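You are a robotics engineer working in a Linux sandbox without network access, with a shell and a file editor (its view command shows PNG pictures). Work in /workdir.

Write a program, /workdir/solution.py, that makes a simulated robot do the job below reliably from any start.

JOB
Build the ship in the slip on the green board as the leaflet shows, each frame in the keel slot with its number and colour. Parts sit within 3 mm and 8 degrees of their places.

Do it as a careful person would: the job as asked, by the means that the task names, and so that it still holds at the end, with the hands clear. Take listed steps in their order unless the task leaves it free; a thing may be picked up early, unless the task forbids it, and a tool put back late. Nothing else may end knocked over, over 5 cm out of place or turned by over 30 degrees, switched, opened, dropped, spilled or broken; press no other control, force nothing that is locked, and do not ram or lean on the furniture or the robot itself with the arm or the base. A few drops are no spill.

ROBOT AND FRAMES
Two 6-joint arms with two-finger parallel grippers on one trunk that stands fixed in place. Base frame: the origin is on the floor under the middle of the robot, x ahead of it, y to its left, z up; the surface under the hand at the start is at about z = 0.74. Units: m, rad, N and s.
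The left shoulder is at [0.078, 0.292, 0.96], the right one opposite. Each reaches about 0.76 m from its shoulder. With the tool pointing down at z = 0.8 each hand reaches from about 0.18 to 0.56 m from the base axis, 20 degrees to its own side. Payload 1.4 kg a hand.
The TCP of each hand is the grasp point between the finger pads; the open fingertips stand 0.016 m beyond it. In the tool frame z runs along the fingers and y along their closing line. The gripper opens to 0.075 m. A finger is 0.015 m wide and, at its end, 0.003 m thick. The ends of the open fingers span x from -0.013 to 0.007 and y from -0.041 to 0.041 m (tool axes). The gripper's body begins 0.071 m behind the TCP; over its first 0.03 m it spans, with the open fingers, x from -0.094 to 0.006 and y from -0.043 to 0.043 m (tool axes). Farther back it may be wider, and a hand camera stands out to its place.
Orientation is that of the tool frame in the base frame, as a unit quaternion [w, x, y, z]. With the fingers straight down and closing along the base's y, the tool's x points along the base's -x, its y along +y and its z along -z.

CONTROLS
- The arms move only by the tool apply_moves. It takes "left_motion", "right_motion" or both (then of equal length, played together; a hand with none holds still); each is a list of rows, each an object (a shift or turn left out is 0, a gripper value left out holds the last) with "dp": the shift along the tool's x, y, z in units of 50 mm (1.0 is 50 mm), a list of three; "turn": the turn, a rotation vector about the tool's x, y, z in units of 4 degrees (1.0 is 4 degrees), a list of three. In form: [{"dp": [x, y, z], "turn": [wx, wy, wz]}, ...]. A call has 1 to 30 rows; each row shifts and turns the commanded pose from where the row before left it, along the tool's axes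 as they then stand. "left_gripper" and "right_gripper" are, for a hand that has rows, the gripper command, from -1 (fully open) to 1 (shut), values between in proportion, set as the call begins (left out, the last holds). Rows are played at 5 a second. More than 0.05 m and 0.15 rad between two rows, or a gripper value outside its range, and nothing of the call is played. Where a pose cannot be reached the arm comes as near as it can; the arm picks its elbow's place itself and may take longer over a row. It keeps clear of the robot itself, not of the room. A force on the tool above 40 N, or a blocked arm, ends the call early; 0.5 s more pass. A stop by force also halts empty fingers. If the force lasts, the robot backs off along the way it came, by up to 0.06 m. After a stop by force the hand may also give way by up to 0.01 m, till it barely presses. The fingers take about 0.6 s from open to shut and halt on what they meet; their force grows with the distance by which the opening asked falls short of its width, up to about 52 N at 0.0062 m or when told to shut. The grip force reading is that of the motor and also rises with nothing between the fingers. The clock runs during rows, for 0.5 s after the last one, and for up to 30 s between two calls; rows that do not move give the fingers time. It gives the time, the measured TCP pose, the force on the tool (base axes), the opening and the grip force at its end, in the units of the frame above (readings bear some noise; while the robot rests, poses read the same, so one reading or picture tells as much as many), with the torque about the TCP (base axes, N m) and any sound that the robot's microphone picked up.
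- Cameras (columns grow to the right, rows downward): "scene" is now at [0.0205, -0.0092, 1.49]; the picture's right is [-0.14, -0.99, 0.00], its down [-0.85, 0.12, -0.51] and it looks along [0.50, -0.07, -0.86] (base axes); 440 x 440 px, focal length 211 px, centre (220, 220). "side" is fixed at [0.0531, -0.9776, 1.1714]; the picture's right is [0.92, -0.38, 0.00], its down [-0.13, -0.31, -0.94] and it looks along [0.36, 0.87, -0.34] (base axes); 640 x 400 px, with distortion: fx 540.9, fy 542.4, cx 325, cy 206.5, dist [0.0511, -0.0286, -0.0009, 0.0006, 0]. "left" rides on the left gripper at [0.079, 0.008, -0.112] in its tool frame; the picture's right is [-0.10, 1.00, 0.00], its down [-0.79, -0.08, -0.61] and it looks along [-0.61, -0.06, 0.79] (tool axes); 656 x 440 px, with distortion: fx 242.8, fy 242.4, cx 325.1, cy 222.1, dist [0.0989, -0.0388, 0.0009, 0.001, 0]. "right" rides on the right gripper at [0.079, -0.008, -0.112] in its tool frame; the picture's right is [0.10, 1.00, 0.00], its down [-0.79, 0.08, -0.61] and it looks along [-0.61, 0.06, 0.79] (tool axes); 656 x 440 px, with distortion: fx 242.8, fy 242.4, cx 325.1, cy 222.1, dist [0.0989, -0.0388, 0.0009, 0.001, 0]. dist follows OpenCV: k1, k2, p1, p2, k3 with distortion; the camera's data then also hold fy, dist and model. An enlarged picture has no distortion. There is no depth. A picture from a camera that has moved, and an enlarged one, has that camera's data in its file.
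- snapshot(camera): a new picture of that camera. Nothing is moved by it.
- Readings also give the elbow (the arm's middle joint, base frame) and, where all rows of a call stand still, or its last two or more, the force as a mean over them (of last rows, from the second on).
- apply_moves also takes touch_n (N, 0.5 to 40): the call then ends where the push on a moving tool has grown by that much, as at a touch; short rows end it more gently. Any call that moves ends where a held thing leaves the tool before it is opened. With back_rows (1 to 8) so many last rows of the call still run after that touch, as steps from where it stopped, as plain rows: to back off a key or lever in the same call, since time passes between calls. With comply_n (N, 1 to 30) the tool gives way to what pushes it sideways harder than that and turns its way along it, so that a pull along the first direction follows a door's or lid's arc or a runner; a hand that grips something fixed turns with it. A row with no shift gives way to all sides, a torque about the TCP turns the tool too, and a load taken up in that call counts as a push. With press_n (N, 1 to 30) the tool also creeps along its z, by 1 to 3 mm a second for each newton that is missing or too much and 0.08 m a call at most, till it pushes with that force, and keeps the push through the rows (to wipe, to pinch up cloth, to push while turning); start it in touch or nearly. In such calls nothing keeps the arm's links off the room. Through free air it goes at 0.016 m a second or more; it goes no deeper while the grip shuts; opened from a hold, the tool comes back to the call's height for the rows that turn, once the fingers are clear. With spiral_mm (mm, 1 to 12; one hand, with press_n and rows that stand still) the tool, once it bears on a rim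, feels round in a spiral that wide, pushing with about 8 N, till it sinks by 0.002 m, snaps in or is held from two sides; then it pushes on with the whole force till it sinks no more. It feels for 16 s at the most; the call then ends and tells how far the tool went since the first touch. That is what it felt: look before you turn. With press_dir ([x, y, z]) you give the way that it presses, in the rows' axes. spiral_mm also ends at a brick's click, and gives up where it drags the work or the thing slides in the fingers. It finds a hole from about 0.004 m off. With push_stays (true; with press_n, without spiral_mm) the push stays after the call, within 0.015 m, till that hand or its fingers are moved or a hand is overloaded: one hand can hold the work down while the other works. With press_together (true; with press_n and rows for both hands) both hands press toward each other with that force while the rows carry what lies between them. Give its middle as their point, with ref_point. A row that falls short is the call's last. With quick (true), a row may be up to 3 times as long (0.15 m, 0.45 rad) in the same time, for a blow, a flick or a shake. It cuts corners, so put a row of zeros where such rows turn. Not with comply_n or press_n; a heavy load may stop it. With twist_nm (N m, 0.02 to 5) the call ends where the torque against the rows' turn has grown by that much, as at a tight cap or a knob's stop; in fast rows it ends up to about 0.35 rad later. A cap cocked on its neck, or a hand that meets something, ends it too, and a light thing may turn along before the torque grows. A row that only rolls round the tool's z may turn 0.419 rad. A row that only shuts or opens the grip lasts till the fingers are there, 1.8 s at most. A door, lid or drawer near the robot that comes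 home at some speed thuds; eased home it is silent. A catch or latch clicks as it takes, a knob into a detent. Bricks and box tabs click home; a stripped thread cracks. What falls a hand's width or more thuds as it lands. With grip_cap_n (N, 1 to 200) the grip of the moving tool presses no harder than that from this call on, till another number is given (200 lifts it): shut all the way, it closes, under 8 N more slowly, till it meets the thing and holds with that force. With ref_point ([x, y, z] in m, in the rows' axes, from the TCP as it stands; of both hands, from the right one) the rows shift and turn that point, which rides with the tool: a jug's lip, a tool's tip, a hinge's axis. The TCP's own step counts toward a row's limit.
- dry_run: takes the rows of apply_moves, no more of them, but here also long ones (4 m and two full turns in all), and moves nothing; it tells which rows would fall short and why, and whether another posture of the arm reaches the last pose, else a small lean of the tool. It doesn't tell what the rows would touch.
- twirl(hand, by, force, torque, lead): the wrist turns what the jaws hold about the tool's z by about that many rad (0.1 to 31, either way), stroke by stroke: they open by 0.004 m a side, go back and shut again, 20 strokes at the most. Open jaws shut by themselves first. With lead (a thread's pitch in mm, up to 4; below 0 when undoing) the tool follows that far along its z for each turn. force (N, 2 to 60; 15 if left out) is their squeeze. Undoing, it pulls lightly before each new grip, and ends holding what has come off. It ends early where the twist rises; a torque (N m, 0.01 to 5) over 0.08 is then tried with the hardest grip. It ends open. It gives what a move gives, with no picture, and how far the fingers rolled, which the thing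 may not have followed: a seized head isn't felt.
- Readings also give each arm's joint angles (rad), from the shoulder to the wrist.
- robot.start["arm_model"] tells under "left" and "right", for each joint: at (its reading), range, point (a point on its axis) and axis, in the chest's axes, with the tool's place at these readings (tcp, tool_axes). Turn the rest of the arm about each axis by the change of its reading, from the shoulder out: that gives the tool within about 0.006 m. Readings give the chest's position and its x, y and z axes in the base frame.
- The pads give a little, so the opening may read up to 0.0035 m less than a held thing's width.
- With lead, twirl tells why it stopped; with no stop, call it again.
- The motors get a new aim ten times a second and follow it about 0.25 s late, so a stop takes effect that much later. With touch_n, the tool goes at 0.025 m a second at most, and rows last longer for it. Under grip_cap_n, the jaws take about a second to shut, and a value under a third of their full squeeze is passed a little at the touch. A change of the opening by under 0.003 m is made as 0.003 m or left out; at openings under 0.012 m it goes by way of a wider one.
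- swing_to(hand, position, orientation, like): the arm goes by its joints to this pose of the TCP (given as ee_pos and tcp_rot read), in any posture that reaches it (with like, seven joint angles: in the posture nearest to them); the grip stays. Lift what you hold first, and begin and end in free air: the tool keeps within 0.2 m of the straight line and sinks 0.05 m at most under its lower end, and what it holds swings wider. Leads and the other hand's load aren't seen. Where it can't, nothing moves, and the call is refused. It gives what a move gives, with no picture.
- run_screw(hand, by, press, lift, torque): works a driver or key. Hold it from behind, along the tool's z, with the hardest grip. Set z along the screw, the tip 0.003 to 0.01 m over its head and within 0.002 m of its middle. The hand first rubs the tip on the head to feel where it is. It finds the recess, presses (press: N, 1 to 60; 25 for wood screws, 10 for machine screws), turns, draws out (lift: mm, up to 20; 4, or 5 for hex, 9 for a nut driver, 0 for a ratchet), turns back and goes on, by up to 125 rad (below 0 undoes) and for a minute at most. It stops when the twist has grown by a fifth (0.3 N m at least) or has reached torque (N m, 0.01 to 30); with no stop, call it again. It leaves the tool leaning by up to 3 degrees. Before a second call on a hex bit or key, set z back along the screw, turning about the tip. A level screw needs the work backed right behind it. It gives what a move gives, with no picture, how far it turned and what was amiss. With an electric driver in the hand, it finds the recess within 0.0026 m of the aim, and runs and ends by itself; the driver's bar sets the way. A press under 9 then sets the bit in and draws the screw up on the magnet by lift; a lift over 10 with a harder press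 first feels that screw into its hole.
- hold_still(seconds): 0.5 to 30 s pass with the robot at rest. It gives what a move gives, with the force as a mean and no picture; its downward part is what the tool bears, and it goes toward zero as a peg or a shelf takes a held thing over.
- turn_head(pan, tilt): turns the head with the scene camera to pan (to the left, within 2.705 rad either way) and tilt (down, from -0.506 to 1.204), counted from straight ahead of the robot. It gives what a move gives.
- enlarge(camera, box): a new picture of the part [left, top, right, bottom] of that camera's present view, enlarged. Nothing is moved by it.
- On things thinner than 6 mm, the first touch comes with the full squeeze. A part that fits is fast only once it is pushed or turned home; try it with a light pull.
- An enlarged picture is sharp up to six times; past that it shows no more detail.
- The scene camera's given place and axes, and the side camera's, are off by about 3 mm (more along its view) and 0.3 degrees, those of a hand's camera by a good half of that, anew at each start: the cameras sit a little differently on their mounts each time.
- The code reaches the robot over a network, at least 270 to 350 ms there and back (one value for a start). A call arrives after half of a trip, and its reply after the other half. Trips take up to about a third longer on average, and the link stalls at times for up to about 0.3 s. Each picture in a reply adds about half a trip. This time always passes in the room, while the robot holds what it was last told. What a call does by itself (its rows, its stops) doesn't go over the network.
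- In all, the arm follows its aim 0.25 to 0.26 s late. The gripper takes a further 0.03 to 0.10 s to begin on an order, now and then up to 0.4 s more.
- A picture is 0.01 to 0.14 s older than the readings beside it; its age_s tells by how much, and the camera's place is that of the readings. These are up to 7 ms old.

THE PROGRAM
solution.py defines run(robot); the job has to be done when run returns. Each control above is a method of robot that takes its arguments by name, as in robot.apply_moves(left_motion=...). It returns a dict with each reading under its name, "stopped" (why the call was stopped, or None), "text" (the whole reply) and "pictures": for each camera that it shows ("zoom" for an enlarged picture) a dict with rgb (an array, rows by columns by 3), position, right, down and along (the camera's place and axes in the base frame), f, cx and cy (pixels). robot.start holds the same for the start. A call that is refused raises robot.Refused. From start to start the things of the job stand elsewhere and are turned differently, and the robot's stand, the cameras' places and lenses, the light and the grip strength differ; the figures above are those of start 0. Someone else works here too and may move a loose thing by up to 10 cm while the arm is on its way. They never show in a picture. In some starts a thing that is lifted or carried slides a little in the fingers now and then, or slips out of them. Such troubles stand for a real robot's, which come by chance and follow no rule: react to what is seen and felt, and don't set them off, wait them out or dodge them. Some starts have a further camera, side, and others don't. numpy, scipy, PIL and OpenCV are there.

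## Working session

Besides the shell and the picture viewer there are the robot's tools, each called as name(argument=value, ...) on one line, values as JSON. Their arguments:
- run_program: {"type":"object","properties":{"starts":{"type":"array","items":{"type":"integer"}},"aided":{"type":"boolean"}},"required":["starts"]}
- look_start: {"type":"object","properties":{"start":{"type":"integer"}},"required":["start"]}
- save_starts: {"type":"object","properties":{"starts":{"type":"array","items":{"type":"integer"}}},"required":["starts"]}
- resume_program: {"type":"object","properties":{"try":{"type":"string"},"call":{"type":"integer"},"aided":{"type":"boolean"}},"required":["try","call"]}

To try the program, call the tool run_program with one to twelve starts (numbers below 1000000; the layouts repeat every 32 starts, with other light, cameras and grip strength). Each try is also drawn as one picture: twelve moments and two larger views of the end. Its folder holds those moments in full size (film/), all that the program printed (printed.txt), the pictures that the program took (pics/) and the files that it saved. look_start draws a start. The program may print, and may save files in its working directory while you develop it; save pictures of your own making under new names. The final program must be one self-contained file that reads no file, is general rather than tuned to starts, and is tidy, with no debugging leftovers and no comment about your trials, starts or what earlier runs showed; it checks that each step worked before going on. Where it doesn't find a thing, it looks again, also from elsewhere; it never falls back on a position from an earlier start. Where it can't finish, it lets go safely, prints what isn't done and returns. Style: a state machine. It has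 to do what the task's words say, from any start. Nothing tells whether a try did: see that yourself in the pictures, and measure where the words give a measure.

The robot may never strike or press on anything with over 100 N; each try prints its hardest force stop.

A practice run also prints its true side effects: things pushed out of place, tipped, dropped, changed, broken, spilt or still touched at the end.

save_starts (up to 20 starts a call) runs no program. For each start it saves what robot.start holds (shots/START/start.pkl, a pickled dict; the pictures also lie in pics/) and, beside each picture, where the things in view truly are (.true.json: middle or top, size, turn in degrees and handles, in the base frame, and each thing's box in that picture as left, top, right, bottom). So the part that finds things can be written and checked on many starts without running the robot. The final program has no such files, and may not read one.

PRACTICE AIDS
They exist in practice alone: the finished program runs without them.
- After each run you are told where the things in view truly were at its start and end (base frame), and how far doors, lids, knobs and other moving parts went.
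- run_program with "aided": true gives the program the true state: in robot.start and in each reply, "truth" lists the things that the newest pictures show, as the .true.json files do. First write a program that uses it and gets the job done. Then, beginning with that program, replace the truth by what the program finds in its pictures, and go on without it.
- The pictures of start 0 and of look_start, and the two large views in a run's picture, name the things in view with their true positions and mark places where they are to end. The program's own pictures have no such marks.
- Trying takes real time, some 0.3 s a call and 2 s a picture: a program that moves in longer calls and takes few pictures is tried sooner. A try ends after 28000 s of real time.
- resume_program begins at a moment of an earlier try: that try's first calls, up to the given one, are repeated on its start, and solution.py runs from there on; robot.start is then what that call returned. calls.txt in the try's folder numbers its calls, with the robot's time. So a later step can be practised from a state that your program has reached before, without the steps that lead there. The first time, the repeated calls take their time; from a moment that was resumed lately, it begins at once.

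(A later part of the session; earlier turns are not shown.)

```bash
cd /workdir; sed 's/  */ /g; s/\[ /[/g; s/ \]/]/g' runs/012_start0/log.txt | head -70
```

```text
[0 t=0 real=0] prepare 
[4 t=8 real=6] survey 
 missing []
[16 t=8 real=25] choose 
 plan keel right cost 2.0 spot [0. 0. 49.] lean 7 to board/slip [0. 0. 13.1]
[16 t=8 real=27] calibrate keel
 f001 tool[-0.9 -2.2 0.7][-0.1 0.1 0.2] lm 0.77/831 | cam 0.76/75 [2. -0.3 0.9][-0. -0. -0.]
 f002 tool[1.2 1. 0.8][0.3 -0.1 -0.2] lm 0.80/618 | cam 0.74/78 [-0.1 0. -0.1][-0. -0. -0.]
 f003 tool[1.2 -0.9 2.][0.3 -0.1 -0.1] lm 0.84/819 | cam 0.79/62 [0. 0. -0.2][-0. -0. -0.]
[22 t=42 real=48] choose keel
 plan keel right cost 1.5 spot [0. 0. 49.] lean 14 to board/slip [0. 0. 13.1]
[22 t=42 real=51] approach keel
 f004 tool[1.1 -1.6 -1.][-0.1 0.5 -0.1] lm 0.81/316 | keel 0.73/103 [-0.3 0.7 0.][0.4 0.5 0.1]
[24 t=50 real=57] grasp keel
 f005 tool[0.5 -0.7 -0.2][-0. -0. 0.] lm 0.78/406 | keel 0.63/126 [0.3 0. 0.1][-0.1 -0.4 0.1]
 f006 tool[0.6 -0.1 0.3][0. 0.1 0.2] lm 0.80/443 | keel 0.72/107 [-0.5 -0.8 0.6][-0.2 0.4 -0.]
[31 t=61 real=69] carry keel
 f007 tool[-0.8 0.7 -0.3][0. 0.2 -0.2] lm 0.86/654 | keel 0.64/105 [-0. 0.2 -0.1][0.1 -0. -0.]
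[33 t=64 real=75] fit_in keel
 f008 tool[0.1 0.1 -0.1][-0. -0.1 0.1] lm 0.85/671 | keel 0.69/105 [0. -0.1 -0.][0.4 -0. -0.]
 gate (18, 32) across 1.1 h [0.6 0.7] off [-0.1 -1. 0.7][0. -0.1 -0.1] lead [0.5 -0.4 -1.1] cmd-tool [0.5 -0.3 -1.4] F [0.3 0.6 -0.5] w 4.3
 f009 tool[1.2 -0.7 -0.2][0.1 -0. 0.1] lm 0.86/672 | keel 0.69/107 [-0. -0.4 0.1][0.2 0. -0.1]
 gate (18, 32) across 1.3 h [0.1 -1.2] off [0.1 -1.3 -0.5][-0.3 0.2 -0.1] lead [1.3 0.7 0.9] cmd-tool [1.5 0.6 1.1] F [-1.4 -0.6 -0.1] w 4.3
 f010 tool[0.7 -0.5 -0.6][-0.1 -0. -0.] lm 0.86/670 | keel 0.66/106 [0. -0.4 -0.2][0.2 0. -0.1]
 gate (18, 32) across 1.7 h [0.5 -0.5] off [1.1 -0.7 0.1][-0.2 0.1 -0.2] lead [0.9 0.5 0.9] cmd-tool [0.7 0.4 0.9] F [-5.5 -2.5 -1.] w 4.3
 f011 tool[-0. 0. 0.3][0. 0.1 0.1] lm 0.85/672 | keel 0.68/108 [0. -0.4 0.1][0.2 -0. -0.1]
 gate (18, 32) across 1.3 h [-0.1 -1.3] off [-0.2 -1.1 -0.6][-0.3 0.2 -0.2] lead [-0. 2. 1.5] cmd-tool [-0.1 2.3 1.8] F [0.5 -1. 0.3] w 4.3
 f012 tool[0.2 -0.1 -0.5][0.1 -0. -0.1] lm 0.86/675 | keel 0.67/106 [0.1 -0.5 0.2][-0. -0.1 -0.1]
 gate (10, 24) across 0.9 h [3.7 1.9] off [0.4 0.2 2.8][-0.4 0. -0.2] lead [-0. 2. 1.5] cmd-tool [-0.3 1.4 -0.7] F [-3.8 -2.4 -0.5] w 4.3
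 f013 tool[-0.5 0.4 0.5][-0. 0. 0.1] lm 0.86/672 | keel 0.67/106 [0.1 -0.3 -0.][0.2 -0.1 -0.]
 gate (10, 24) across 1.6 h [-4.5 -4.7] off [-0.3 1.3 -4.7][-0. -0.1 0.] lead [-0. 2. 1.5] cmd-tool [-0.1 1. 2.4] F [0.1 -0.5 -1.3] w 4.3
 f014 tool[-0.9 0. 0.][0. 0. -0.1] lm 0.85/674 | keel 0.69/107 [0.1 -0.2 -0.1][0.3 -0.1 -0.1]
 gate (3, 17) across 1.6 h [0.8 0.9] off [-0.4 1.6 0.7][0. 0.1 0.] lead [-0. 2. 1.5] cmd-tool [0.2 1.2 0.9] F [-5. -2.4 -0.5] w 4.3
 f015 tool[1.2 -0.4 -0.3][-0. -0.1 0.2] lm 0.85/670 | keel 0.67/107 [0.2 0.1 -0.2][0. -0.2 -0.1]
 gate (0, 8) across 0.7 h [1.7 2.5] off [-0.3 0.6 2.1][0.2 0.1 0.1] lead [-0. 2. 1.5] cmd-tool [0.6 1. -0.6] F [-0.9 -0.3 -1.3] w 4.3
 f016 tool[0.1 0.1 0.2][-0. 0.1 -0.] lm 0.85/670 | keel 0.68/107 [0. -0.4 -0.1][0.2 -0.1 -0.1]
 gate (0, 0) across 0.4 h [0.9 2.2] off [-0.2 -0.1 1.5][0.3 0.1 0.1] lead [-0. 2. 1.5] cmd-tool [-0.1 1.7 -3.1] F [0.1 -0.8 0.3] w 4.3
 f017 tool[0.3 -0.4 0.2][0. -0. -0.1] lm 0.84/679 | keel 0.67/108 [0.1 -0.2 -0.1][0.3 -0.1 -0.]
 gate (0, 0) across 0.7 h [0.6 1.7] off [-0.1 0.6 1.2][0.3 0. 0.] lead [-0. 2. 1.5] cmd-tool [0.4 1.4 -3.] F [-1.4 -1.6 1.6] w 4.3
 f018 tool[0.1 0.1 -0.1][-0.1 -0.1 0.] lm 0.85/676 | keel 0.69/108 [0.1 -0.3 -0.][0.3 -0.1 0.]
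 gate (0, 0) across 0.6 h [1. 1.7] off [-0.2 0.5 1.4][0.1 -0. 0.] lead [-0. 2. 1.5] cmd-tool [0.1 1.4 -2.7] F [-0.6 -2.4 0.3] w 4.3
 f019 tool[0. -0. 0.1][0.1 0.1 -0.] lm 0.85/673 | keel 0.72/105 [0.1 -0.3 0.1][0.3 -0.1 0.]
 gate (0, 0) across 0.5 h [1.9 1.9] off [-0.1 0.5 1.9][0. 0.1 0.] lead [-0. 2. 1.5] cmd-tool [0. 1.4 -3.3] F [-0.2 -0.9 1.9] w 4.3
 EXC Trouble('the keel is held up 1.9 mm over (0, 0)')
[66 t=121 real=170] recover keel
[67 t=124 real=173] carry keel
 f020 tool[-0. 0.2 -0.3][-0.1 0.1 -0.2] lm 0.86/663 | keel 0.69/107 [0.1 -0.1 -0.1][0.4 -0.1 -0.1]
[69 t=125 real=176] fit_in keel
 f021 tool[0.9 -0.3 -0.4][0. -0.1 0.2] lm 0.86/670 | keel 0.66/108 [0.1 -0.1 -0.1][0.4 -0.1 -0.1]
 gate (18, 32) across 0.9 h [0.9 -0.6] off [-0.4 -0.7 0.2][-0.3 0.2 0.1] lead [0.3 -0.4 -0.] cmd-tool [0.5 -0.6 -0.] F [-3. -1. 0.1] w 4.3
 f022 tool[-0.2 0.1 0.2][-0. 0. -0.2] lm 0.85/671 | keel 0.64/112 [-0. -0.7 0.1][0.1 0.1 -0.1]
 gate (18, 32) across 1.5 h [1.6 -1.2] off [-0.6 -1.3 0.3][-0.6 0.3 0.1] lead [0.4 0.1 -0.2] cmd-tool [0.5 0.3 -0.3] F [0.1 0.2 -0.1] w 4.3
 f023 tool[-0.4 0.2 0.2][0. 0.1 -0.] lm 0.86/671 | keel 0.68/107 [0. -0.1 -0.][0.4 -0.1 -0.1]
 gate (18, 32) across 0.6 h [0.2 -0.2] off [-0.3 0.1 0.][-0.1 0.2 0.1] lead [0.3 0.3 -0.3] cmd-tool [0.2 0.5 -0.4] F [-0.2 0.7 -0.5] w 4.3
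 f024 tool[0.1 -0.3 -0.4][-0.1 -0.2 0.1] lm 0.85/669 | keel 0.63/110 [0. 0.2 -0.1][0.1 -0. -0.1]
 gate (10, 24) across 0.7 h [1. -0.4] off [-0.3 0.4 0.3][-0.3 0.1 0.1] lead [0.3 0.3 -0.3] cmd-tool [0.9 -0. -0.3] F [0. 0.1 0.1] w 4.3
 f025 tool[-0.3 0.1 -0.][0.1 0. -0.1] lm 0.86/678 | keel 0.67/108 [0.1 0.3 -0.1][0.2 -0.1 -0.1]
 gate (3, 17) across 0.9 h [1.3 0.5] off [-0.3 0.7 0.9][-0.2 -0. 0.1] lead [0.3 0.3 -0.3] cmd-tool [0.5 -0.3 -1.1] F [-0.7 0.4 0.5] w 4.3
 f026 tool[1. -0.3 -0.1][0. 0. 0.2] lm 0.85/667 | keel 0.68/105 [0.1 -0.4 0.][0.2 -0.1 -0.1]
 gate (0, 8) across 0.4 h [1. 3.9] off [-0.2 0.1 2.4][0.7 0.2 -0.1] lead [0.3 0.3 -0.3] cmd-tool [0.6 -0.8 -2.8] F [-2. -0.8 0.8] w 4.3
 f027 tool[-0.8 0.4 0.4][-0.1 0. -0.2] lm 0.84/679 | keel 0.66/106 [0.2 -0.5 0.2][-0.2 -0.2 -0.]
 gate (0, 8) across 0.4 h [1.9 -2.5] off [0.1 -0.3 -0.3][-1. -0.3 0.1] lead [0.3 0.3 -0.3] cmd-tool [0.1 0.8 -3.1] F [0.8 0.9 1.1] w 4.3
 f028 tool[0.4 -0.7 -0.2][0.1 -0.1 0.] lm 0.85/674 | keel 0.68/107 [0.1 -0.3 -0.][0.3 -0.1 -0.1]
 gate (0, 0) across 0.2 h [0.6 2.2] off [0. -0.1 1.4][0.4 -0.1 0.] lead [0.3 0.3 -0.3] cmd-tool [1.1 0.1 -4.8] F [-2.6 -0.8 1.3] w 4.3
 f029 tool[0.2 0.3 0.3][-0. 0.1 0.] lm 0.84/677 | keel 0.63/109 [-0.1 0. -0.1][-0.1 0. 0.]
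 gate (0, 0) across 0.5 h [1.6 1.1] off [-0.2 0.4 1.3][-0.1 0.2 0.1] lead [0.3 0.3 -0.3] cmd-tool [-0. 0.3 -5.1] F [-0.5 0.3 1.7] w 4.3
 f030 tool[-0.6 0.2 0.1][-0.1 -0. 0.] lm 0.84/680 | keel 0.66/110 [-0.1 -0.5 0.1][0.1 0. -0.]
 gate (0, 0) across 0.3 h [1. 1.7] off [-0.1 0.3 1.3][0.2 0.2 0.] lead [0.3 0.3 -0.3] cmd-tool [0. 0.1 -4.4] F [-0.9 0.7 1.4] w 4.3
 f031 tool[-0.3 0.1 -0.2][0. -0. -0.1] lm 0.84/673 | keel 0.64/107 [0. -0.4 0.][0.1 -0.1 -0.]
 gate (0, 0) across 0.2 h [1. 1.8] off [-0. 0.2 1.4][0.2 -0. 0.] lead [0.3 0.3 -0.3] cmd-tool [0.3 0.8 -4.6] F [-6. -1.7 1.4] w 4.3
```

```bash
cd /workdir && ls && wc -l src/*
```

```text
D.pkl
__pycache__
ba.py
build.sh
cam.py
dbg.py
dev.py
kin.py
kit_D.py
loc006.pkl
loc006b.pkl
loc006c.pkl
loc006d.pkl
loc007.pkl
loc007b.pkl
m1.py
m2.py
m3.py
mk.sh
mont.py
pics
plan1.py
runs
shots
solution.py
src
start0
t1.py
t10.py
t11.py
t12.py
t13.py
t14.py
t15.py
t16.py
t17.py
t18.py
t2.py
t3.py
t4.py
t5.py
t6.py
t7.py
t8.py
t9.py
v
x1.py
x2.py
x3.py
x4.py
xhead.py
  106 src/10_base.py
  148 src/20_shape.py
  235 src/30_kit.py
  317 src/40_vision.py
  232 src/50_arm.py
   94 src/55_room.py
  109 src/60_find.py
  111 src/65_bench.py
  118 src/70_plan.py
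  311 src/80_build.py
 1781 total
```

```bash
cd /workdir && cat src/10_base.py src/20_shape.py src/30_kit.py
```

```text
import copy
import itertools
from collections import namedtuple

import cv2
import numpy as np
from numpy.linalg import inv, norm
from scipy.spatial.transform import Rotation

MM = 0.001
DEG = np.pi / 180
HANDS = ("left", "right")
RNG = np.random.default_rng(0)


class Trouble(Exception):
    """A step that did not work out and may be tried again."""


# ----------------------------------------------------------------------------- geometry
# Poses are 4 x 4 matrices. Most of these helpers also take stacks of their arguments.

def skew(v):
    return np.cross(np.eye(3), np.asarray(v, float)[..., None, :])


def rot(vector):
    k, angle = skew(vector), norm(vector, axis=-1)[..., None, None]
    return np.eye(3) + np.sinc(angle / np.pi) * k + 0.5 * np.sinc(angle / (2 * np.pi)) ** 2 * k @ k


def rot_vector(matrix):
    return Rotation.from_matrix(matrix).as_rotvec()


def pose(place=(0, 0, 0), turn=np.eye(3)):
    out = np.zeros(np.broadcast_shapes(np.shape(place)[:-1], turn.shape[:-2]) + (4, 4))
    out[..., :3, :3], out[..., :3, 3], out[..., 3, 3] = turn, place, 1
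    return out


def flat_pose(x, y, z, yaw=0.0):
    return pose((x, y, z), rot((0, 0, yaw)))


def apply(T, points):
    shift = T[:3, 3] if T.ndim == 2 else T[..., None, :3, 3]
    return np.asarray(points) @ np.swapaxes(T[..., :3, :3], -1, -2) + shift


def shifted(T, shift):
    return pose(shift) @ T


def raised(T, height):
    return shifted(T, (0, 0, height))


def turned_about(point, vector):
    return pose(point, rot(vector)) @ pose(-np.asarray(point))


def twist_pose(twist):
    return pose(twist[..., :3], rot(twist[..., 3:]))


def pose_twist(T):
    return np.concatenate([T[..., :3, 3], rot_vector(T[..., :3, :3])], -1)


def pose_gap(A, B):
    """Distance and angle between two poses."""
    twist = pose_twist(inv(A) @ B)
    return norm(twist[..., :3], axis=-1), norm(twist[..., 3:], axis=-1)


def blend(A, B, shares):
    return A @ twist_pose(np.multiply.outer(shares, pose_twist(inv(A) @ B)))


def square_up(matrix):
    u, _, vt = np.linalg.svd(matrix)
    return u @ vt


def unit(v):
    return v / (norm(v, axis=-1, keepdims=True) + 1e-12)


def yaw_of(T):
    return np.arctan2(T[1, 0], T[0, 0])


def tilt_of(T):
    return np.arccos(np.clip(T[2, 2], -1, 1))


def tool_turn(yaw, lean):
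    """Tool axes for fingers that point down, lean forward by `lean`, and are then turned by `yaw`."""
    return rot((0, 0, yaw)) @ rot((0, -lean, 0)) @ np.diag([-1.0, 1.0, -1.0])


def thinned(points, spacing):
    return points[np.unique(np.rint(points / spacing), axis=0, return_index=True)[1]]



# ----------------------------------------------------------------------------- shapes

class Shape:
    """A coloured polygon model, given in mm, with the edges that a picture can show."""

    def __init__(self):
        self.loops, self.normals, self.colours = [], [], []
        self.edge_rows = []
        self.lines = np.zeros((0, 2, 3))

    def face(self, loops, normal, colour):
        self.loops.append([np.asarray(loop, float) * MM for loop in loops])
        self.normals.append(unit(np.asarray(normal, float)))
        self.colours.append(colour)

    def edge(self, a, b, normal_a, normal_b, painted=False):
        """A blunt edge between faces of one colour shows only where it is the outline."""
        blunt = not painted and np.dot(unit(normal_a), unit(normal_b)) > 0.85
        self.edge_rows.append(np.r_[a * MM, b * MM, normal_a, normal_b, blunt])

    def prism(self, outline, axis, low, high, colour, holes=()):
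        """An outline with holes, in the other two axes, drawn out along `axis`."""
        across = [k for k in range(3) if k != axis]
        along = np.eye(3)[axis]
        rings = []
        for index, ring in enumerate([outline, *holes]):
            ring = np.asarray(ring, float)
            nxt = np.roll(ring, -1, 0)
            if (np.sum(ring[:, 0] * nxt[:, 1] - ring[:, 1] * nxt[:, 0]) > 0) != (index == 0):
                ring = ring[::-1]
            step = unit(np.roll(ring, -1, 0) - ring)
            points, normals = np.zeros((2, len(ring), 3))
            points[:, across] = ring
            normals[:, across] = np.c_[step[:, 1], -step[:, 0]]
            rings.append(points)
            for k, normal in enumerate(normals):
                a, b = points[k], points[(k + 1) % len(ring)]
                quad = [a + low * along, b + low * along, b + high * along, a + high * along]
                self.face([quad], normal, colour)
                self.edge(quad[0], quad[1], normal, -along)
                self.edge(quad[3], quad[2], normal, along)
                self.edge(quad[0], quad[3], normal, normals[k - 1])
        self.face([ring + low * along for ring in rings], -along, colour)
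        self.face([ring + high * along for ring in rings], along, colour)
        return self

    def box(self, xs, ys, zs, colour):
        return self.prism(list(zip(np.take(xs, [0, 1, 1, 0]), np.take(ys, [0, 0, 1, 1]))), 2, *zs, colour)

    def loft(self, rings, colour):
        """A body through a row of convex rings that have equally many corners."""
        rings = np.asarray(rings, float)
        centres = rings.mean(1)
        ahead = np.roll(rings, -1, 1)
        normals = unit(np.cross(ahead[1:] - rings[:-1], rings[1:] - ahead[:-1]))
        normals *= np.sign(np.sum(normals * (rings[:-1] - centres[:-1, None]), 2, keepdims=True))
        caps = unit(centres[[0, -1]] - centres[[1, -2]]) * (0, 0, 1)
        for ring, cap in zip(rings[[0, -1]], caps):
            self.face([ring], cap, colour)
        for j, k in np.ndindex(normals.shape[:2]):
            self.face([[rings[j, k], ahead[j, k], ahead[j + 1, k], rings[j + 1, k]]], normals[j, k], colour)
            self.edge(rings[j, k], rings[j + 1, k], normals[j, k], normals[j, k - 1])
            self.edge(rings[j, k], ahead[j, k], normals[j, k], normals[j - 1, k] if j else caps[0])
        return self

    def lathe(self, profile, colours, centre=(0, 0), sides=24):
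        """An upright round body; the (radius, height) profile runs outward, up, and inward."""
        profile = np.asarray(profile, float)
        if not isinstance(colours, list):
            colours = [colours] * (len(profile) - 1)
        angles = np.arange(sides + 1) * 2 * np.pi / sides
        middles = angles[:-1] + np.pi / sides
        rings = [np.c_[centre[0] + r * np.cos(angles), centre[1] + r * np.sin(angles), np.full(sides + 1, z)]
                 for r, z in profile]
        normals = [np.c_[dz * np.cos(middles), dz * np.sin(middles), np.full(sides, -dr)]
                   for dr, dz in unit(np.diff(profile, axis=0))]
        for j, colour in enumerate(colours):
            low, high, normal = rings[j], rings[j + 1], normals[j]
            level = profile[j, 1] == profile[j + 1, 1]
            if level:
                self.face([rings[i][:-1] for i in (j, j + 1) if profile[i, 0] > 0], normal[0], colour)
            for k in range(sides):
                if not level:
                    self.face([[low[k], low[k + 1], high[k + 1], high[k]]], normal[k], colour)
                    self.edge(low[k], high[k], normal[k], normal[k - 1])
                if profile[j, 0] > 0:
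                    self.edge(low[k], low[k + 1], normal[k], normals[j - 1][k], colour != colours[j - 1])
        return self

    def done(self):
        self.points = np.vstack([loop for face in self.loops for loop in face])
        sizes = [[len(loop) for loop in face] for face in self.loops]
        self.first = np.cumsum([0] + [sum(size) for size in sizes])
        self.cuts = [np.cumsum(size)[:-1] for size in sizes]
        self.normals = np.array(self.normals)
        self.colours = np.array(self.colours, float)
        self.edges = np.array(self.edge_rows)
        self.low, self.high = self.points.min(0), self.points.max(0)
        self.corners = np.array(list(itertools.product(*zip(self.low, self.high))))
        self.middle = (self.low + self.high) / 2
        return self

    def surface(self, spacing):
        """Points spread evenly over the faces, and the face of each."""
        points, faces = [], []
        for index, (loops, normal) in enumerate(zip(self.loops, self.normals)):
            along = unit(loops[0][1] - loops[0][0])
            axes = np.array([along, np.cross(normal, along)])
            flat = [((loop - loops[0][0]) @ axes.T / spacing).astype(np.float32) for loop in loops]
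            ranges = [np.arange(low + RNG.random(), high) for low, high in zip(flat[0].min(0), flat[0].max(0))]
            for spot in itertools.product(*ranges):
                if sum(cv2.pointPolygonTest(ring, spot, False) > 0 for ring in flat) % 2:
                    points.append(loops[0][0] + spacing * np.array(spot) @ axes)
                    faces.append(index)
        return np.array(points), np.array(faces)

    def skin(self, spacing):
        """Points on the edges and faces, for telling whether the shape would touch something."""
        beads = [np.linspace(edge[:3], edge[3:6], 2 + int(norm(edge[3:6] - edge[:3]) / spacing)) for edge in self.edges]
        return thinned(np.vstack(beads + [self.surface(1.5 * spacing)[0]]), 0.7 * spacing)


class Node:
    """A pose in the base frame, or one that rides on a parent node."""

    def __init__(self, local, parent=None):
        self.local, self.parent = local, parent

    @property
    def pose(self):
        return self.local if self.parent is None else self.parent.pose @ self.local

    def hang_on(self, parent):
        self.put(self.pose, parent)

    def put(self, T, parent):
        self.local, self.parent = T if parent is None else inv(parent.pose) @ T, parent

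    def rides_on(self, node):
        return self is node or (self.parent is not None and self.parent.rides_on(node))


class Body(Node):
    def __init__(self, shape, local, parent=None):
        super().__init__(local, parent)
        self.shape = shape

# ----------------------------------------------------------------------------- the kit
# Sizes are in mm. Every part has the axes that it has in the finished ship: x across it,
# y towards the stern, z up. The board's origin lies on its top, under the middle of the slip.

GREEN, BENCH, RUBBER, STEEL = (68, 122, 92), (200, 165, 112), (58, 58, 60), (75, 75, 75)
PLY, BLOCK, BEECH = (214, 186, 140), (190, 160, 115), (196, 146, 98)
PLANK, WALNUT, SPAR = (168, 130, 86), (122, 88, 68), (165, 115, 72)
ROOF, WHITE, HOOP = (135, 100, 78), (215, 215, 210), (45, 40, 35)
BRASS, DULL_BRASS = (215, 175, 55), (135, 120, 25)
BANDS = {1: (185, 50, 50), 2: (235, 125, 45), 3: (240, 205, 65), 4: (70, 160, 75), 5: (55, 150, 160),
         6: (55, 85, 175), 7: (125, 68, 160), 8: (232, 140, 185), 9: (55, 55, 58)}
FRAME_WIDTH = {1: 58, 2: 71, 3: 80, 4: 86, 5: 90, 6: 83, 7: 75, 8: 64, 9: 46}
BOARD_X, BOARD_Y, BOARD_THICK = (-205, 125), (-430, 430), 5
RACKS = [(-100, 262 + 46 * k) for k in range(4)] + [(40, 216 + 46 * k) for k in range(5)]
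KEEL_STAND = (-140, 5)
MAST_STANDS = [(15, -192), (85, -192)]
GROOVE_FLOOR, KEEL_TOP, DECK_TOP = 13.1, 61.3, 4


def rectangle(half_x, half_y, y=0):
    return [(-half_x, y - half_y), (half_x, y - half_y), (half_x, y + half_y), (-half_x, y + half_y)]


def mirrored(half):
    return half + [(-a, b) for a, b in half[::-1]]


def slot_y(number):
    return 150 - 30 * number


def board_shape():
    shape = Shape().box(BOARD_X, BOARD_Y, (-BOARD_THICK, 0), GREEN)
    dot = 860 / 1024                                    # the grid is printed on a raster this fine
    ys = (np.floor((np.arange(-400, 401, 20) + 430) / dot) + 0.5) * dot - 430
    shape.lines = MM * np.array([[(x, -400, 0), (x, 400, 0)] for x in range(-190, 111, 20)] +
                                [[(-190, y, 0), (110, y, 0)] for y in ys])
    return shape.done()


def bench_shape():
    return Shape().box((-235, 500), (-1000, 1000), (-40, -BOARD_THICK), BENCH).done()


def slip_shape():
    shape = Shape().prism(rectangle(41.4, 149.5), 2, 0, 5, RUBBER).prism(rectangle(40, 148), 2, 5, 13.1, BEECH)
    return shape.prism(rectangle(11.5, 138.9), 2, GROOVE_FLOOR, 27.7, BEECH, [rectangle(2.65, 130.4)]).done()


def stands_shape():
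    shape = Shape()
    for sides in (np.array([2.9, 7.9]), np.array([-7.9, -2.9])):
        for x, y in RACKS:
            shape.box((x - 22, x + 22), y + sides, (0, 10), BLOCK)
        for y in (KEEL_STAND[1] - 82.5, KEEL_STAND[1] + 82.5):
            shape.box(KEEL_STAND[0] + sides, (y - 17.5, y + 17.5), (0, 10), BLOCK)
    for centre in MAST_STANDS:
        shape.prism(np.add(rectangle(9.5, 9.5), centre), 2, 0, 10, PLY, [np.add(rectangle(4.5, 4.5), centre)])
    return shape.done()


def keel_shape():
    top = KEEL_TOP
    cuts = [(slot_y(n), [(4, top), (2.8, top - 2), (2.8, 37.8)]) for n in BANDS]
    cuts += [(y, [(4.8, top), (4.8, 68.2), (3.7, 70.2)]) for y in (135, 15, -15, -135)]
    outline = [(-130, 2), (-128.5, 0), (128.5, 0), (130, 2), (130, 13), (134, 36.5), (154, 45.5), (160, top)]
    for y, half in sorted(cuts, reverse=True):
        outline += [(y + a, z) for a, z in mirrored(half)]
    outline += [(-160, top), (-160, 68), (-191, 76), (-191, 71.5), (-165, 64), (-156, 42), (-145, 24), (-130, 15)]
    shape = Shape().prism(outline, 0, -2.5, 2.5, PLY)
    for n, colour in BANDS.items():
        shape.box((-2.6, 2.6), (slot_y(n) - 5, slot_y(n) + 5), (26.7, 37.7), colour)
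    return shape.done()


def frame_shape(number):
    w = FRAME_WIDTH[number] / 2
    half = [(2.75, 22.3), (2.75, 2), (3.9, 0), (0.3 * w, 0.2), (0.6 * w, 3), (0.77 * w, 8), (0.9 * w, 17),
            (0.975 * w, 30), (w, 46), (w, 56), (w - 2.7, 56), (w - 3.4, 54), (w - 3.4, 46)]
    shape = Shape().prism(mirrored(half), 1, -2.52, 2.52, PLY)
    return shape.box((-13, 13), (-2.62, 2.62), (40.1, 46.2), BANDS[number]).done()


def deck_shape(side, holes, hatch_y, hatch_half, socket_y, rings):
    shape = Shape().prism(mirrored(side), 2, 0, DECK_TOP, PLANK, [rectangle(2.76, 5.3, y) for y in holes])
    shape.prism(rectangle(18.45, hatch_half + 3.05, hatch_y), 2, DECK_TOP, 12.9, WALNUT,
                [rectangle(15.4, hatch_half, hatch_y)])
    for centre, inner, outer, top in [((0, socket_y), 4.25, 7.46, 19.9)] + rings:
        shape.lathe([(outer, DECK_TOP), (outer, top), (inner, top), (inner, DECK_TOP)], WALNUT, centre)
    return shape.done()


def fore_deck_shape():
    side = [(39, 74), (35.4, 45), (31.5, 15), (26, -15), (17, -45), (5.7, -76.5)]
    return deck_shape(side, (60, -60), 29, 15.4, -7, [((0, -37), 8.95, 10.9, 8.9)])


def aft_deck_shape():
    side = [(16.7, 78.5), (23.8, 41), (29.6, 11), (34, -19), (37.1, -49), (39, -78)]
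    return deck_shape(side, (56, -64), 7, 23.4, -39, [((x, -53), 6.9, 8.85, 8.9) for x in (-25, 25)])


def house_shape():
    return Shape().prism(rectangle(15.05, 23), 2, 0.6, 27, WHITE).prism(rectangle(17, 25), 2, 27, 28.3, ROOF).done()


def grating_shape():
    return Shape().prism(rectangle(15, 15), 2, 0.5, 21, WALNUT).done()


def cask_shape():
    lower = [(0, 0), (5.65, 0), (6.3, 1), (6.75, 5), (6.85, 6.25)]
    profile = lower + [(7.2, 10)] + [(r, 20 - z) for r, z in lower[::-1]]
    return Shape().lathe(profile, [SPAR] * 3 + [HOOP, SPAR, SPAR, HOOP, SPAR, SPAR, BEECH]).done()


def capstan_shape():
    profile = [(0, 0), (7.4, 0), (8.4, 1), (8.4, 6), (6.7, 9), (6.2, 14.9), (8.5, 17.1), (8.5, 20.1), (0, 22)]
    return Shape().lathe(profile, [DULL_BRASS] * 7 + [BRASS]).done()


def mast_shape():
    profile = [(0, 0), (3, 0), (4.02, 1.5), (3.75, 95.5), (8.85, 97.8), (8.85, 101), (2.95, 101), (1.9, 137.5), (0, 138)]
    return Shape().lathe(profile, [SPAR] * 3 + [WALNUT] * 3 + [SPAR] * 2).done()


def finger_shape(side):
    """A finger in the tool's axes, with the hand shut; it lies on the `side` (1 or -1) of the closing line."""
    sections = [(15.8, -4.5, 6, 0, 1.4), (13.5, -7, 6.5, 0, 2.05), (-2, -17, 6.5, 0, 4.8), (-11.5, -25, 6.5, 0, 6.45),
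                (-20, -33, 6.5, 1, 10), (-40, -62, 6.5, 2.3, 18.4), (-48, -90, 6.5, 2.8, 22), (-62, -90, 6.5, 3, 26)]
    rings = [[(x, side * y, z) for x, y in ((x0, y0), (x1, y0), (x1, y1), (x0, y1))] for z, x0, x1, y0, y1 in sections]
    return Shape().loft(rings, STEEL).done()


def palm_shape():
    """The gripper behind its fingers, with the camera on its rod, in the tool's axes."""
    shape = Shape().box((-94, 6), (-48, 48), (-86, -62), STEEL).box((-96, -72), (-14, 14), (-108, -86), STEEL)
    shape.lathe([(0, -195), (30, -195), (30, -86), (0, -86)], STEEL, (-44, 0), 10)
    return shape.box((-15, 68), (-10, 10), (-126, -118), STEEL).box((66, 100), (-21, 21), (-138, -104), STEEL).done()


def shelf_shape():
    """The beam that carries the robot's arms, in the base frame."""
    return Shape().box((-140, 164), (-437, 437), (818, 860), RUBBER).done()


# How each kind of part is handled, in mm and degrees.
#   spots    points in the part where the pads may close on it
#   widths   the part's width between the pads, for each direction of the tool in which it may be taken
#   lean     the tool's best lean
#   turns    how many turns about its z leave the part looking the same
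#   ends     the y of the two ends that have to find their way in, or 0 for a short part
#   gates    heights of the leading and the trailing end over the seat, from clear of it to home
#   play     shifts and turns by which it can move in its seat
#   falls    turns about x and y that lay it on a side
#   stands   where on the board it is kept, if it has a stand
Kind = namedtuple("Kind", "spots widths lean turns ends gates play falls stands", defaults=[(), ()])
ALL_ROUND = range(0, 360, 15)
KEEL = Kind([(0, y, 49) for y in (0, -15, 15, -45, 45)], {90: 5, 270: 5}, 5, 1, (-128, 128),
            [(18, 32), (10, 24), (3, 17), (0, 8), (0, 0)], (0.2, 0.4, 0.2, 0.05, 0.7, 0.05),
            [(0, 90), (0, -90)], [KEEL_STAND])
FRAME = Kind([(x, 0, 40) for x in (-14, -17, -20, -23, 14, 17, 20, 23)], {0: 5, 180: 5}, 25, 1, (0, 0),
             [(50, 50), (40, 40), (27, 27), (16, 16), (0, 0)], (0.3, 0.3, 0.3, 1, 1, 3), [(90, 0), (-90, 0)], RACKS)
DECK_GATES, DECK_PLAY = [(12.5, 19), (5, 12), (3, 5), (0, 0)], (0.3, 0.4, 0.3, 0.1, 1, 0.2)
AFT_DECK = Kind([(0, -39, 16.5)], dict.fromkeys(ALL_ROUND, 15), 10, 1, (-64, 56), DECK_GATES, DECK_PLAY)
FORE_DECK = Kind([(0, -7, 16.5)], dict.fromkeys(ALL_ROUND, 15), 10, 1, (-60, 60), DECK_GATES, DECK_PLAY)
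BOX_GATES, BOX_PLAY = [(12.5, 12.5), (4, 4), (0, 0)], (0.3, 0.3, 0.3, 0.3, 0.3, 1)
HOUSE = Kind([(0, 0, 23)], {0: 50, 90: 34, 180: 50, 270: 34}, 10, 2, (0, 0), BOX_GATES, BOX_PLAY,
             [(86, 0), (0, 86)])
GRATING = Kind([(0, 0, 20)], dict.fromkeys((0, 90, 180, 270), 30), 5, 4, (0, 0), BOX_GATES, BOX_PLAY, [(90, 0)])
PEG_GATES, PEG_PLAY = [(8.5, 8.5), (1.5, 1.5), (0, 0)], (0.4, 0.4, 0.3, 1, 1, 0)
CASK = Kind([(0, 0, 16.5)], dict.fromkeys(ALL_ROUND, 14), 10, 24, (0, 0), PEG_GATES, PEG_PLAY, [(90, 0)])
CAPSTAN = Kind([(0, 0, 17)], dict.fromkeys(ALL_ROUND, 17), 10, 24, (0, 0), PEG_GATES, PEG_PLAY, [(90, 0)])
MAST = Kind([(0, 0, 116)], dict.fromkeys(ALL_ROUND, 5), 10, 24, (0, 0),
            [(19.5, 19.5), (11, 11), (0, 0)], (0.3, 0.3, 0.3, 1, 1, 0), [(87.2, 0)], MAST_STANDS)
LEANS = np.arange(-42, 61, 7)
PAD = np.array([-1, 0, 9]) * MM                          # the middle of the pads, in the tool's axes


class Part(Body):
    """A part of the kit. It is to end at `seat` on its `host`, in the leaflet's step `step`."""

    def __init__(self, name, step, kind, shape, host, seat):
        super().__init__(shape, pose())
        self.name, self.step, self.kind, self.host = name, step, kind, host
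        self.seat = pose(np.array(seat) * MM)
        self.found = self.seated = False
        self.failures = 0
        self.skin = shape.skin(0.006)
        self.surface, self.faces = shape.surface(norm(shape.high - shape.low) / 28)
        self.round = kind.turns > 4
        self.size = norm((shape.high - shape.low)[:2])
        tipped = rot(np.array([(0, 0, 0)] + [(*fall, 0) for fall in kind.falls]) * DEG)
        places = -(tipped @ shape.middle) * (1, 1, 0) - (shape.points @ tipped[:, 2].T).min(0)[:, None] * (0, 0, 1)
        self.rests = pose(places, tipped)
        spots = np.array(kind.spots, float) * MM
        self.spots = spots[np.abs(spots[:, 0]) < shape.high[0] - 0.004 * (spots[:, 0] != 0)]
        self.widths = np.array(list(kind.widths.values())) * MM
        turns = np.array([[tool_turn(yaw * DEG, lean * DEG) for lean in LEANS] for yaw in kind.widths])
        self.grips = pose(self.spots[:, None, None], turns) @ pose(-PAD)

    def leeway(self, shift, turn, pivot, axes=np.eye(3)):
        """Like the plain leeway, but without the spin of a round part, which no picture shows."""
        return leeway(shift, turn, pivot, axes) * np.r_[1, 1, 1, 1, 1, not self.round][:, None]

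    def play(self):
        play = np.array(self.kind.play)
        return leeway(play[:3] * MM, play[3:] * DEG)

    def twins(self, T):
        """The poses in which the part looks just as it does at T."""
        return T @ pose(turn=rot(np.outer(np.arange(self.kind.turns) * 2 * np.pi / self.kind.turns, (0, 0, 1))))

    def nearest_twin(self, T):
        """The twin of T that is turned most nearly as the part now is."""
        step = 1e-6 if self.round else 2 * np.pi / self.kind.turns
        return T @ flat_pose(0, 0, 0, step * np.round(yaw_of(inv(T) @ self.pose) / step))


def kit(slip):
    """All parts, in the leaflet's order."""
    keel = Part("keel", 2, KEEL, keel_shape(), slip, (0, 0, GROOVE_FLOOR))
    frames = [Part(f"frame {n}", 3 + (n > 5), FRAME, frame_shape(n), keel, (0, slot_y(n), 15.4)) for n in BANDS]
    aft = Part("aft deck", 5, AFT_DECK, aft_deck_shape(), keel, (0, 79, KEEL_TOP))
    fore = Part("fore deck", 5, FORE_DECK, fore_deck_shape(), keel, (0, -75, KEEL_TOP))
    return [keel, *frames, aft, fore,
            Part("deckhouse", 6, HOUSE, house_shape(), aft, (0, 7, DECK_TOP)),
            Part("grating", 6, GRATING, grating_shape(), fore, (0, 29, DECK_TOP)),
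            Part("far cask", 7, CASK, cask_shape(), aft, (25, -53, DECK_TOP)),
            Part("near cask", 7, CASK, cask_shape(), aft, (-25, -53, DECK_TOP)),
            Part("capstan", 7, CAPSTAN, capstan_shape(), fore, (0, -37, DECK_TOP)),
            Part("aft mast", 8, MAST, mast_shape(), aft, (0, -39, DECK_TOP)),
            Part("fore mast", 8, MAST, mast_shape(), fore, (0, -7, DECK_TOP))]
```

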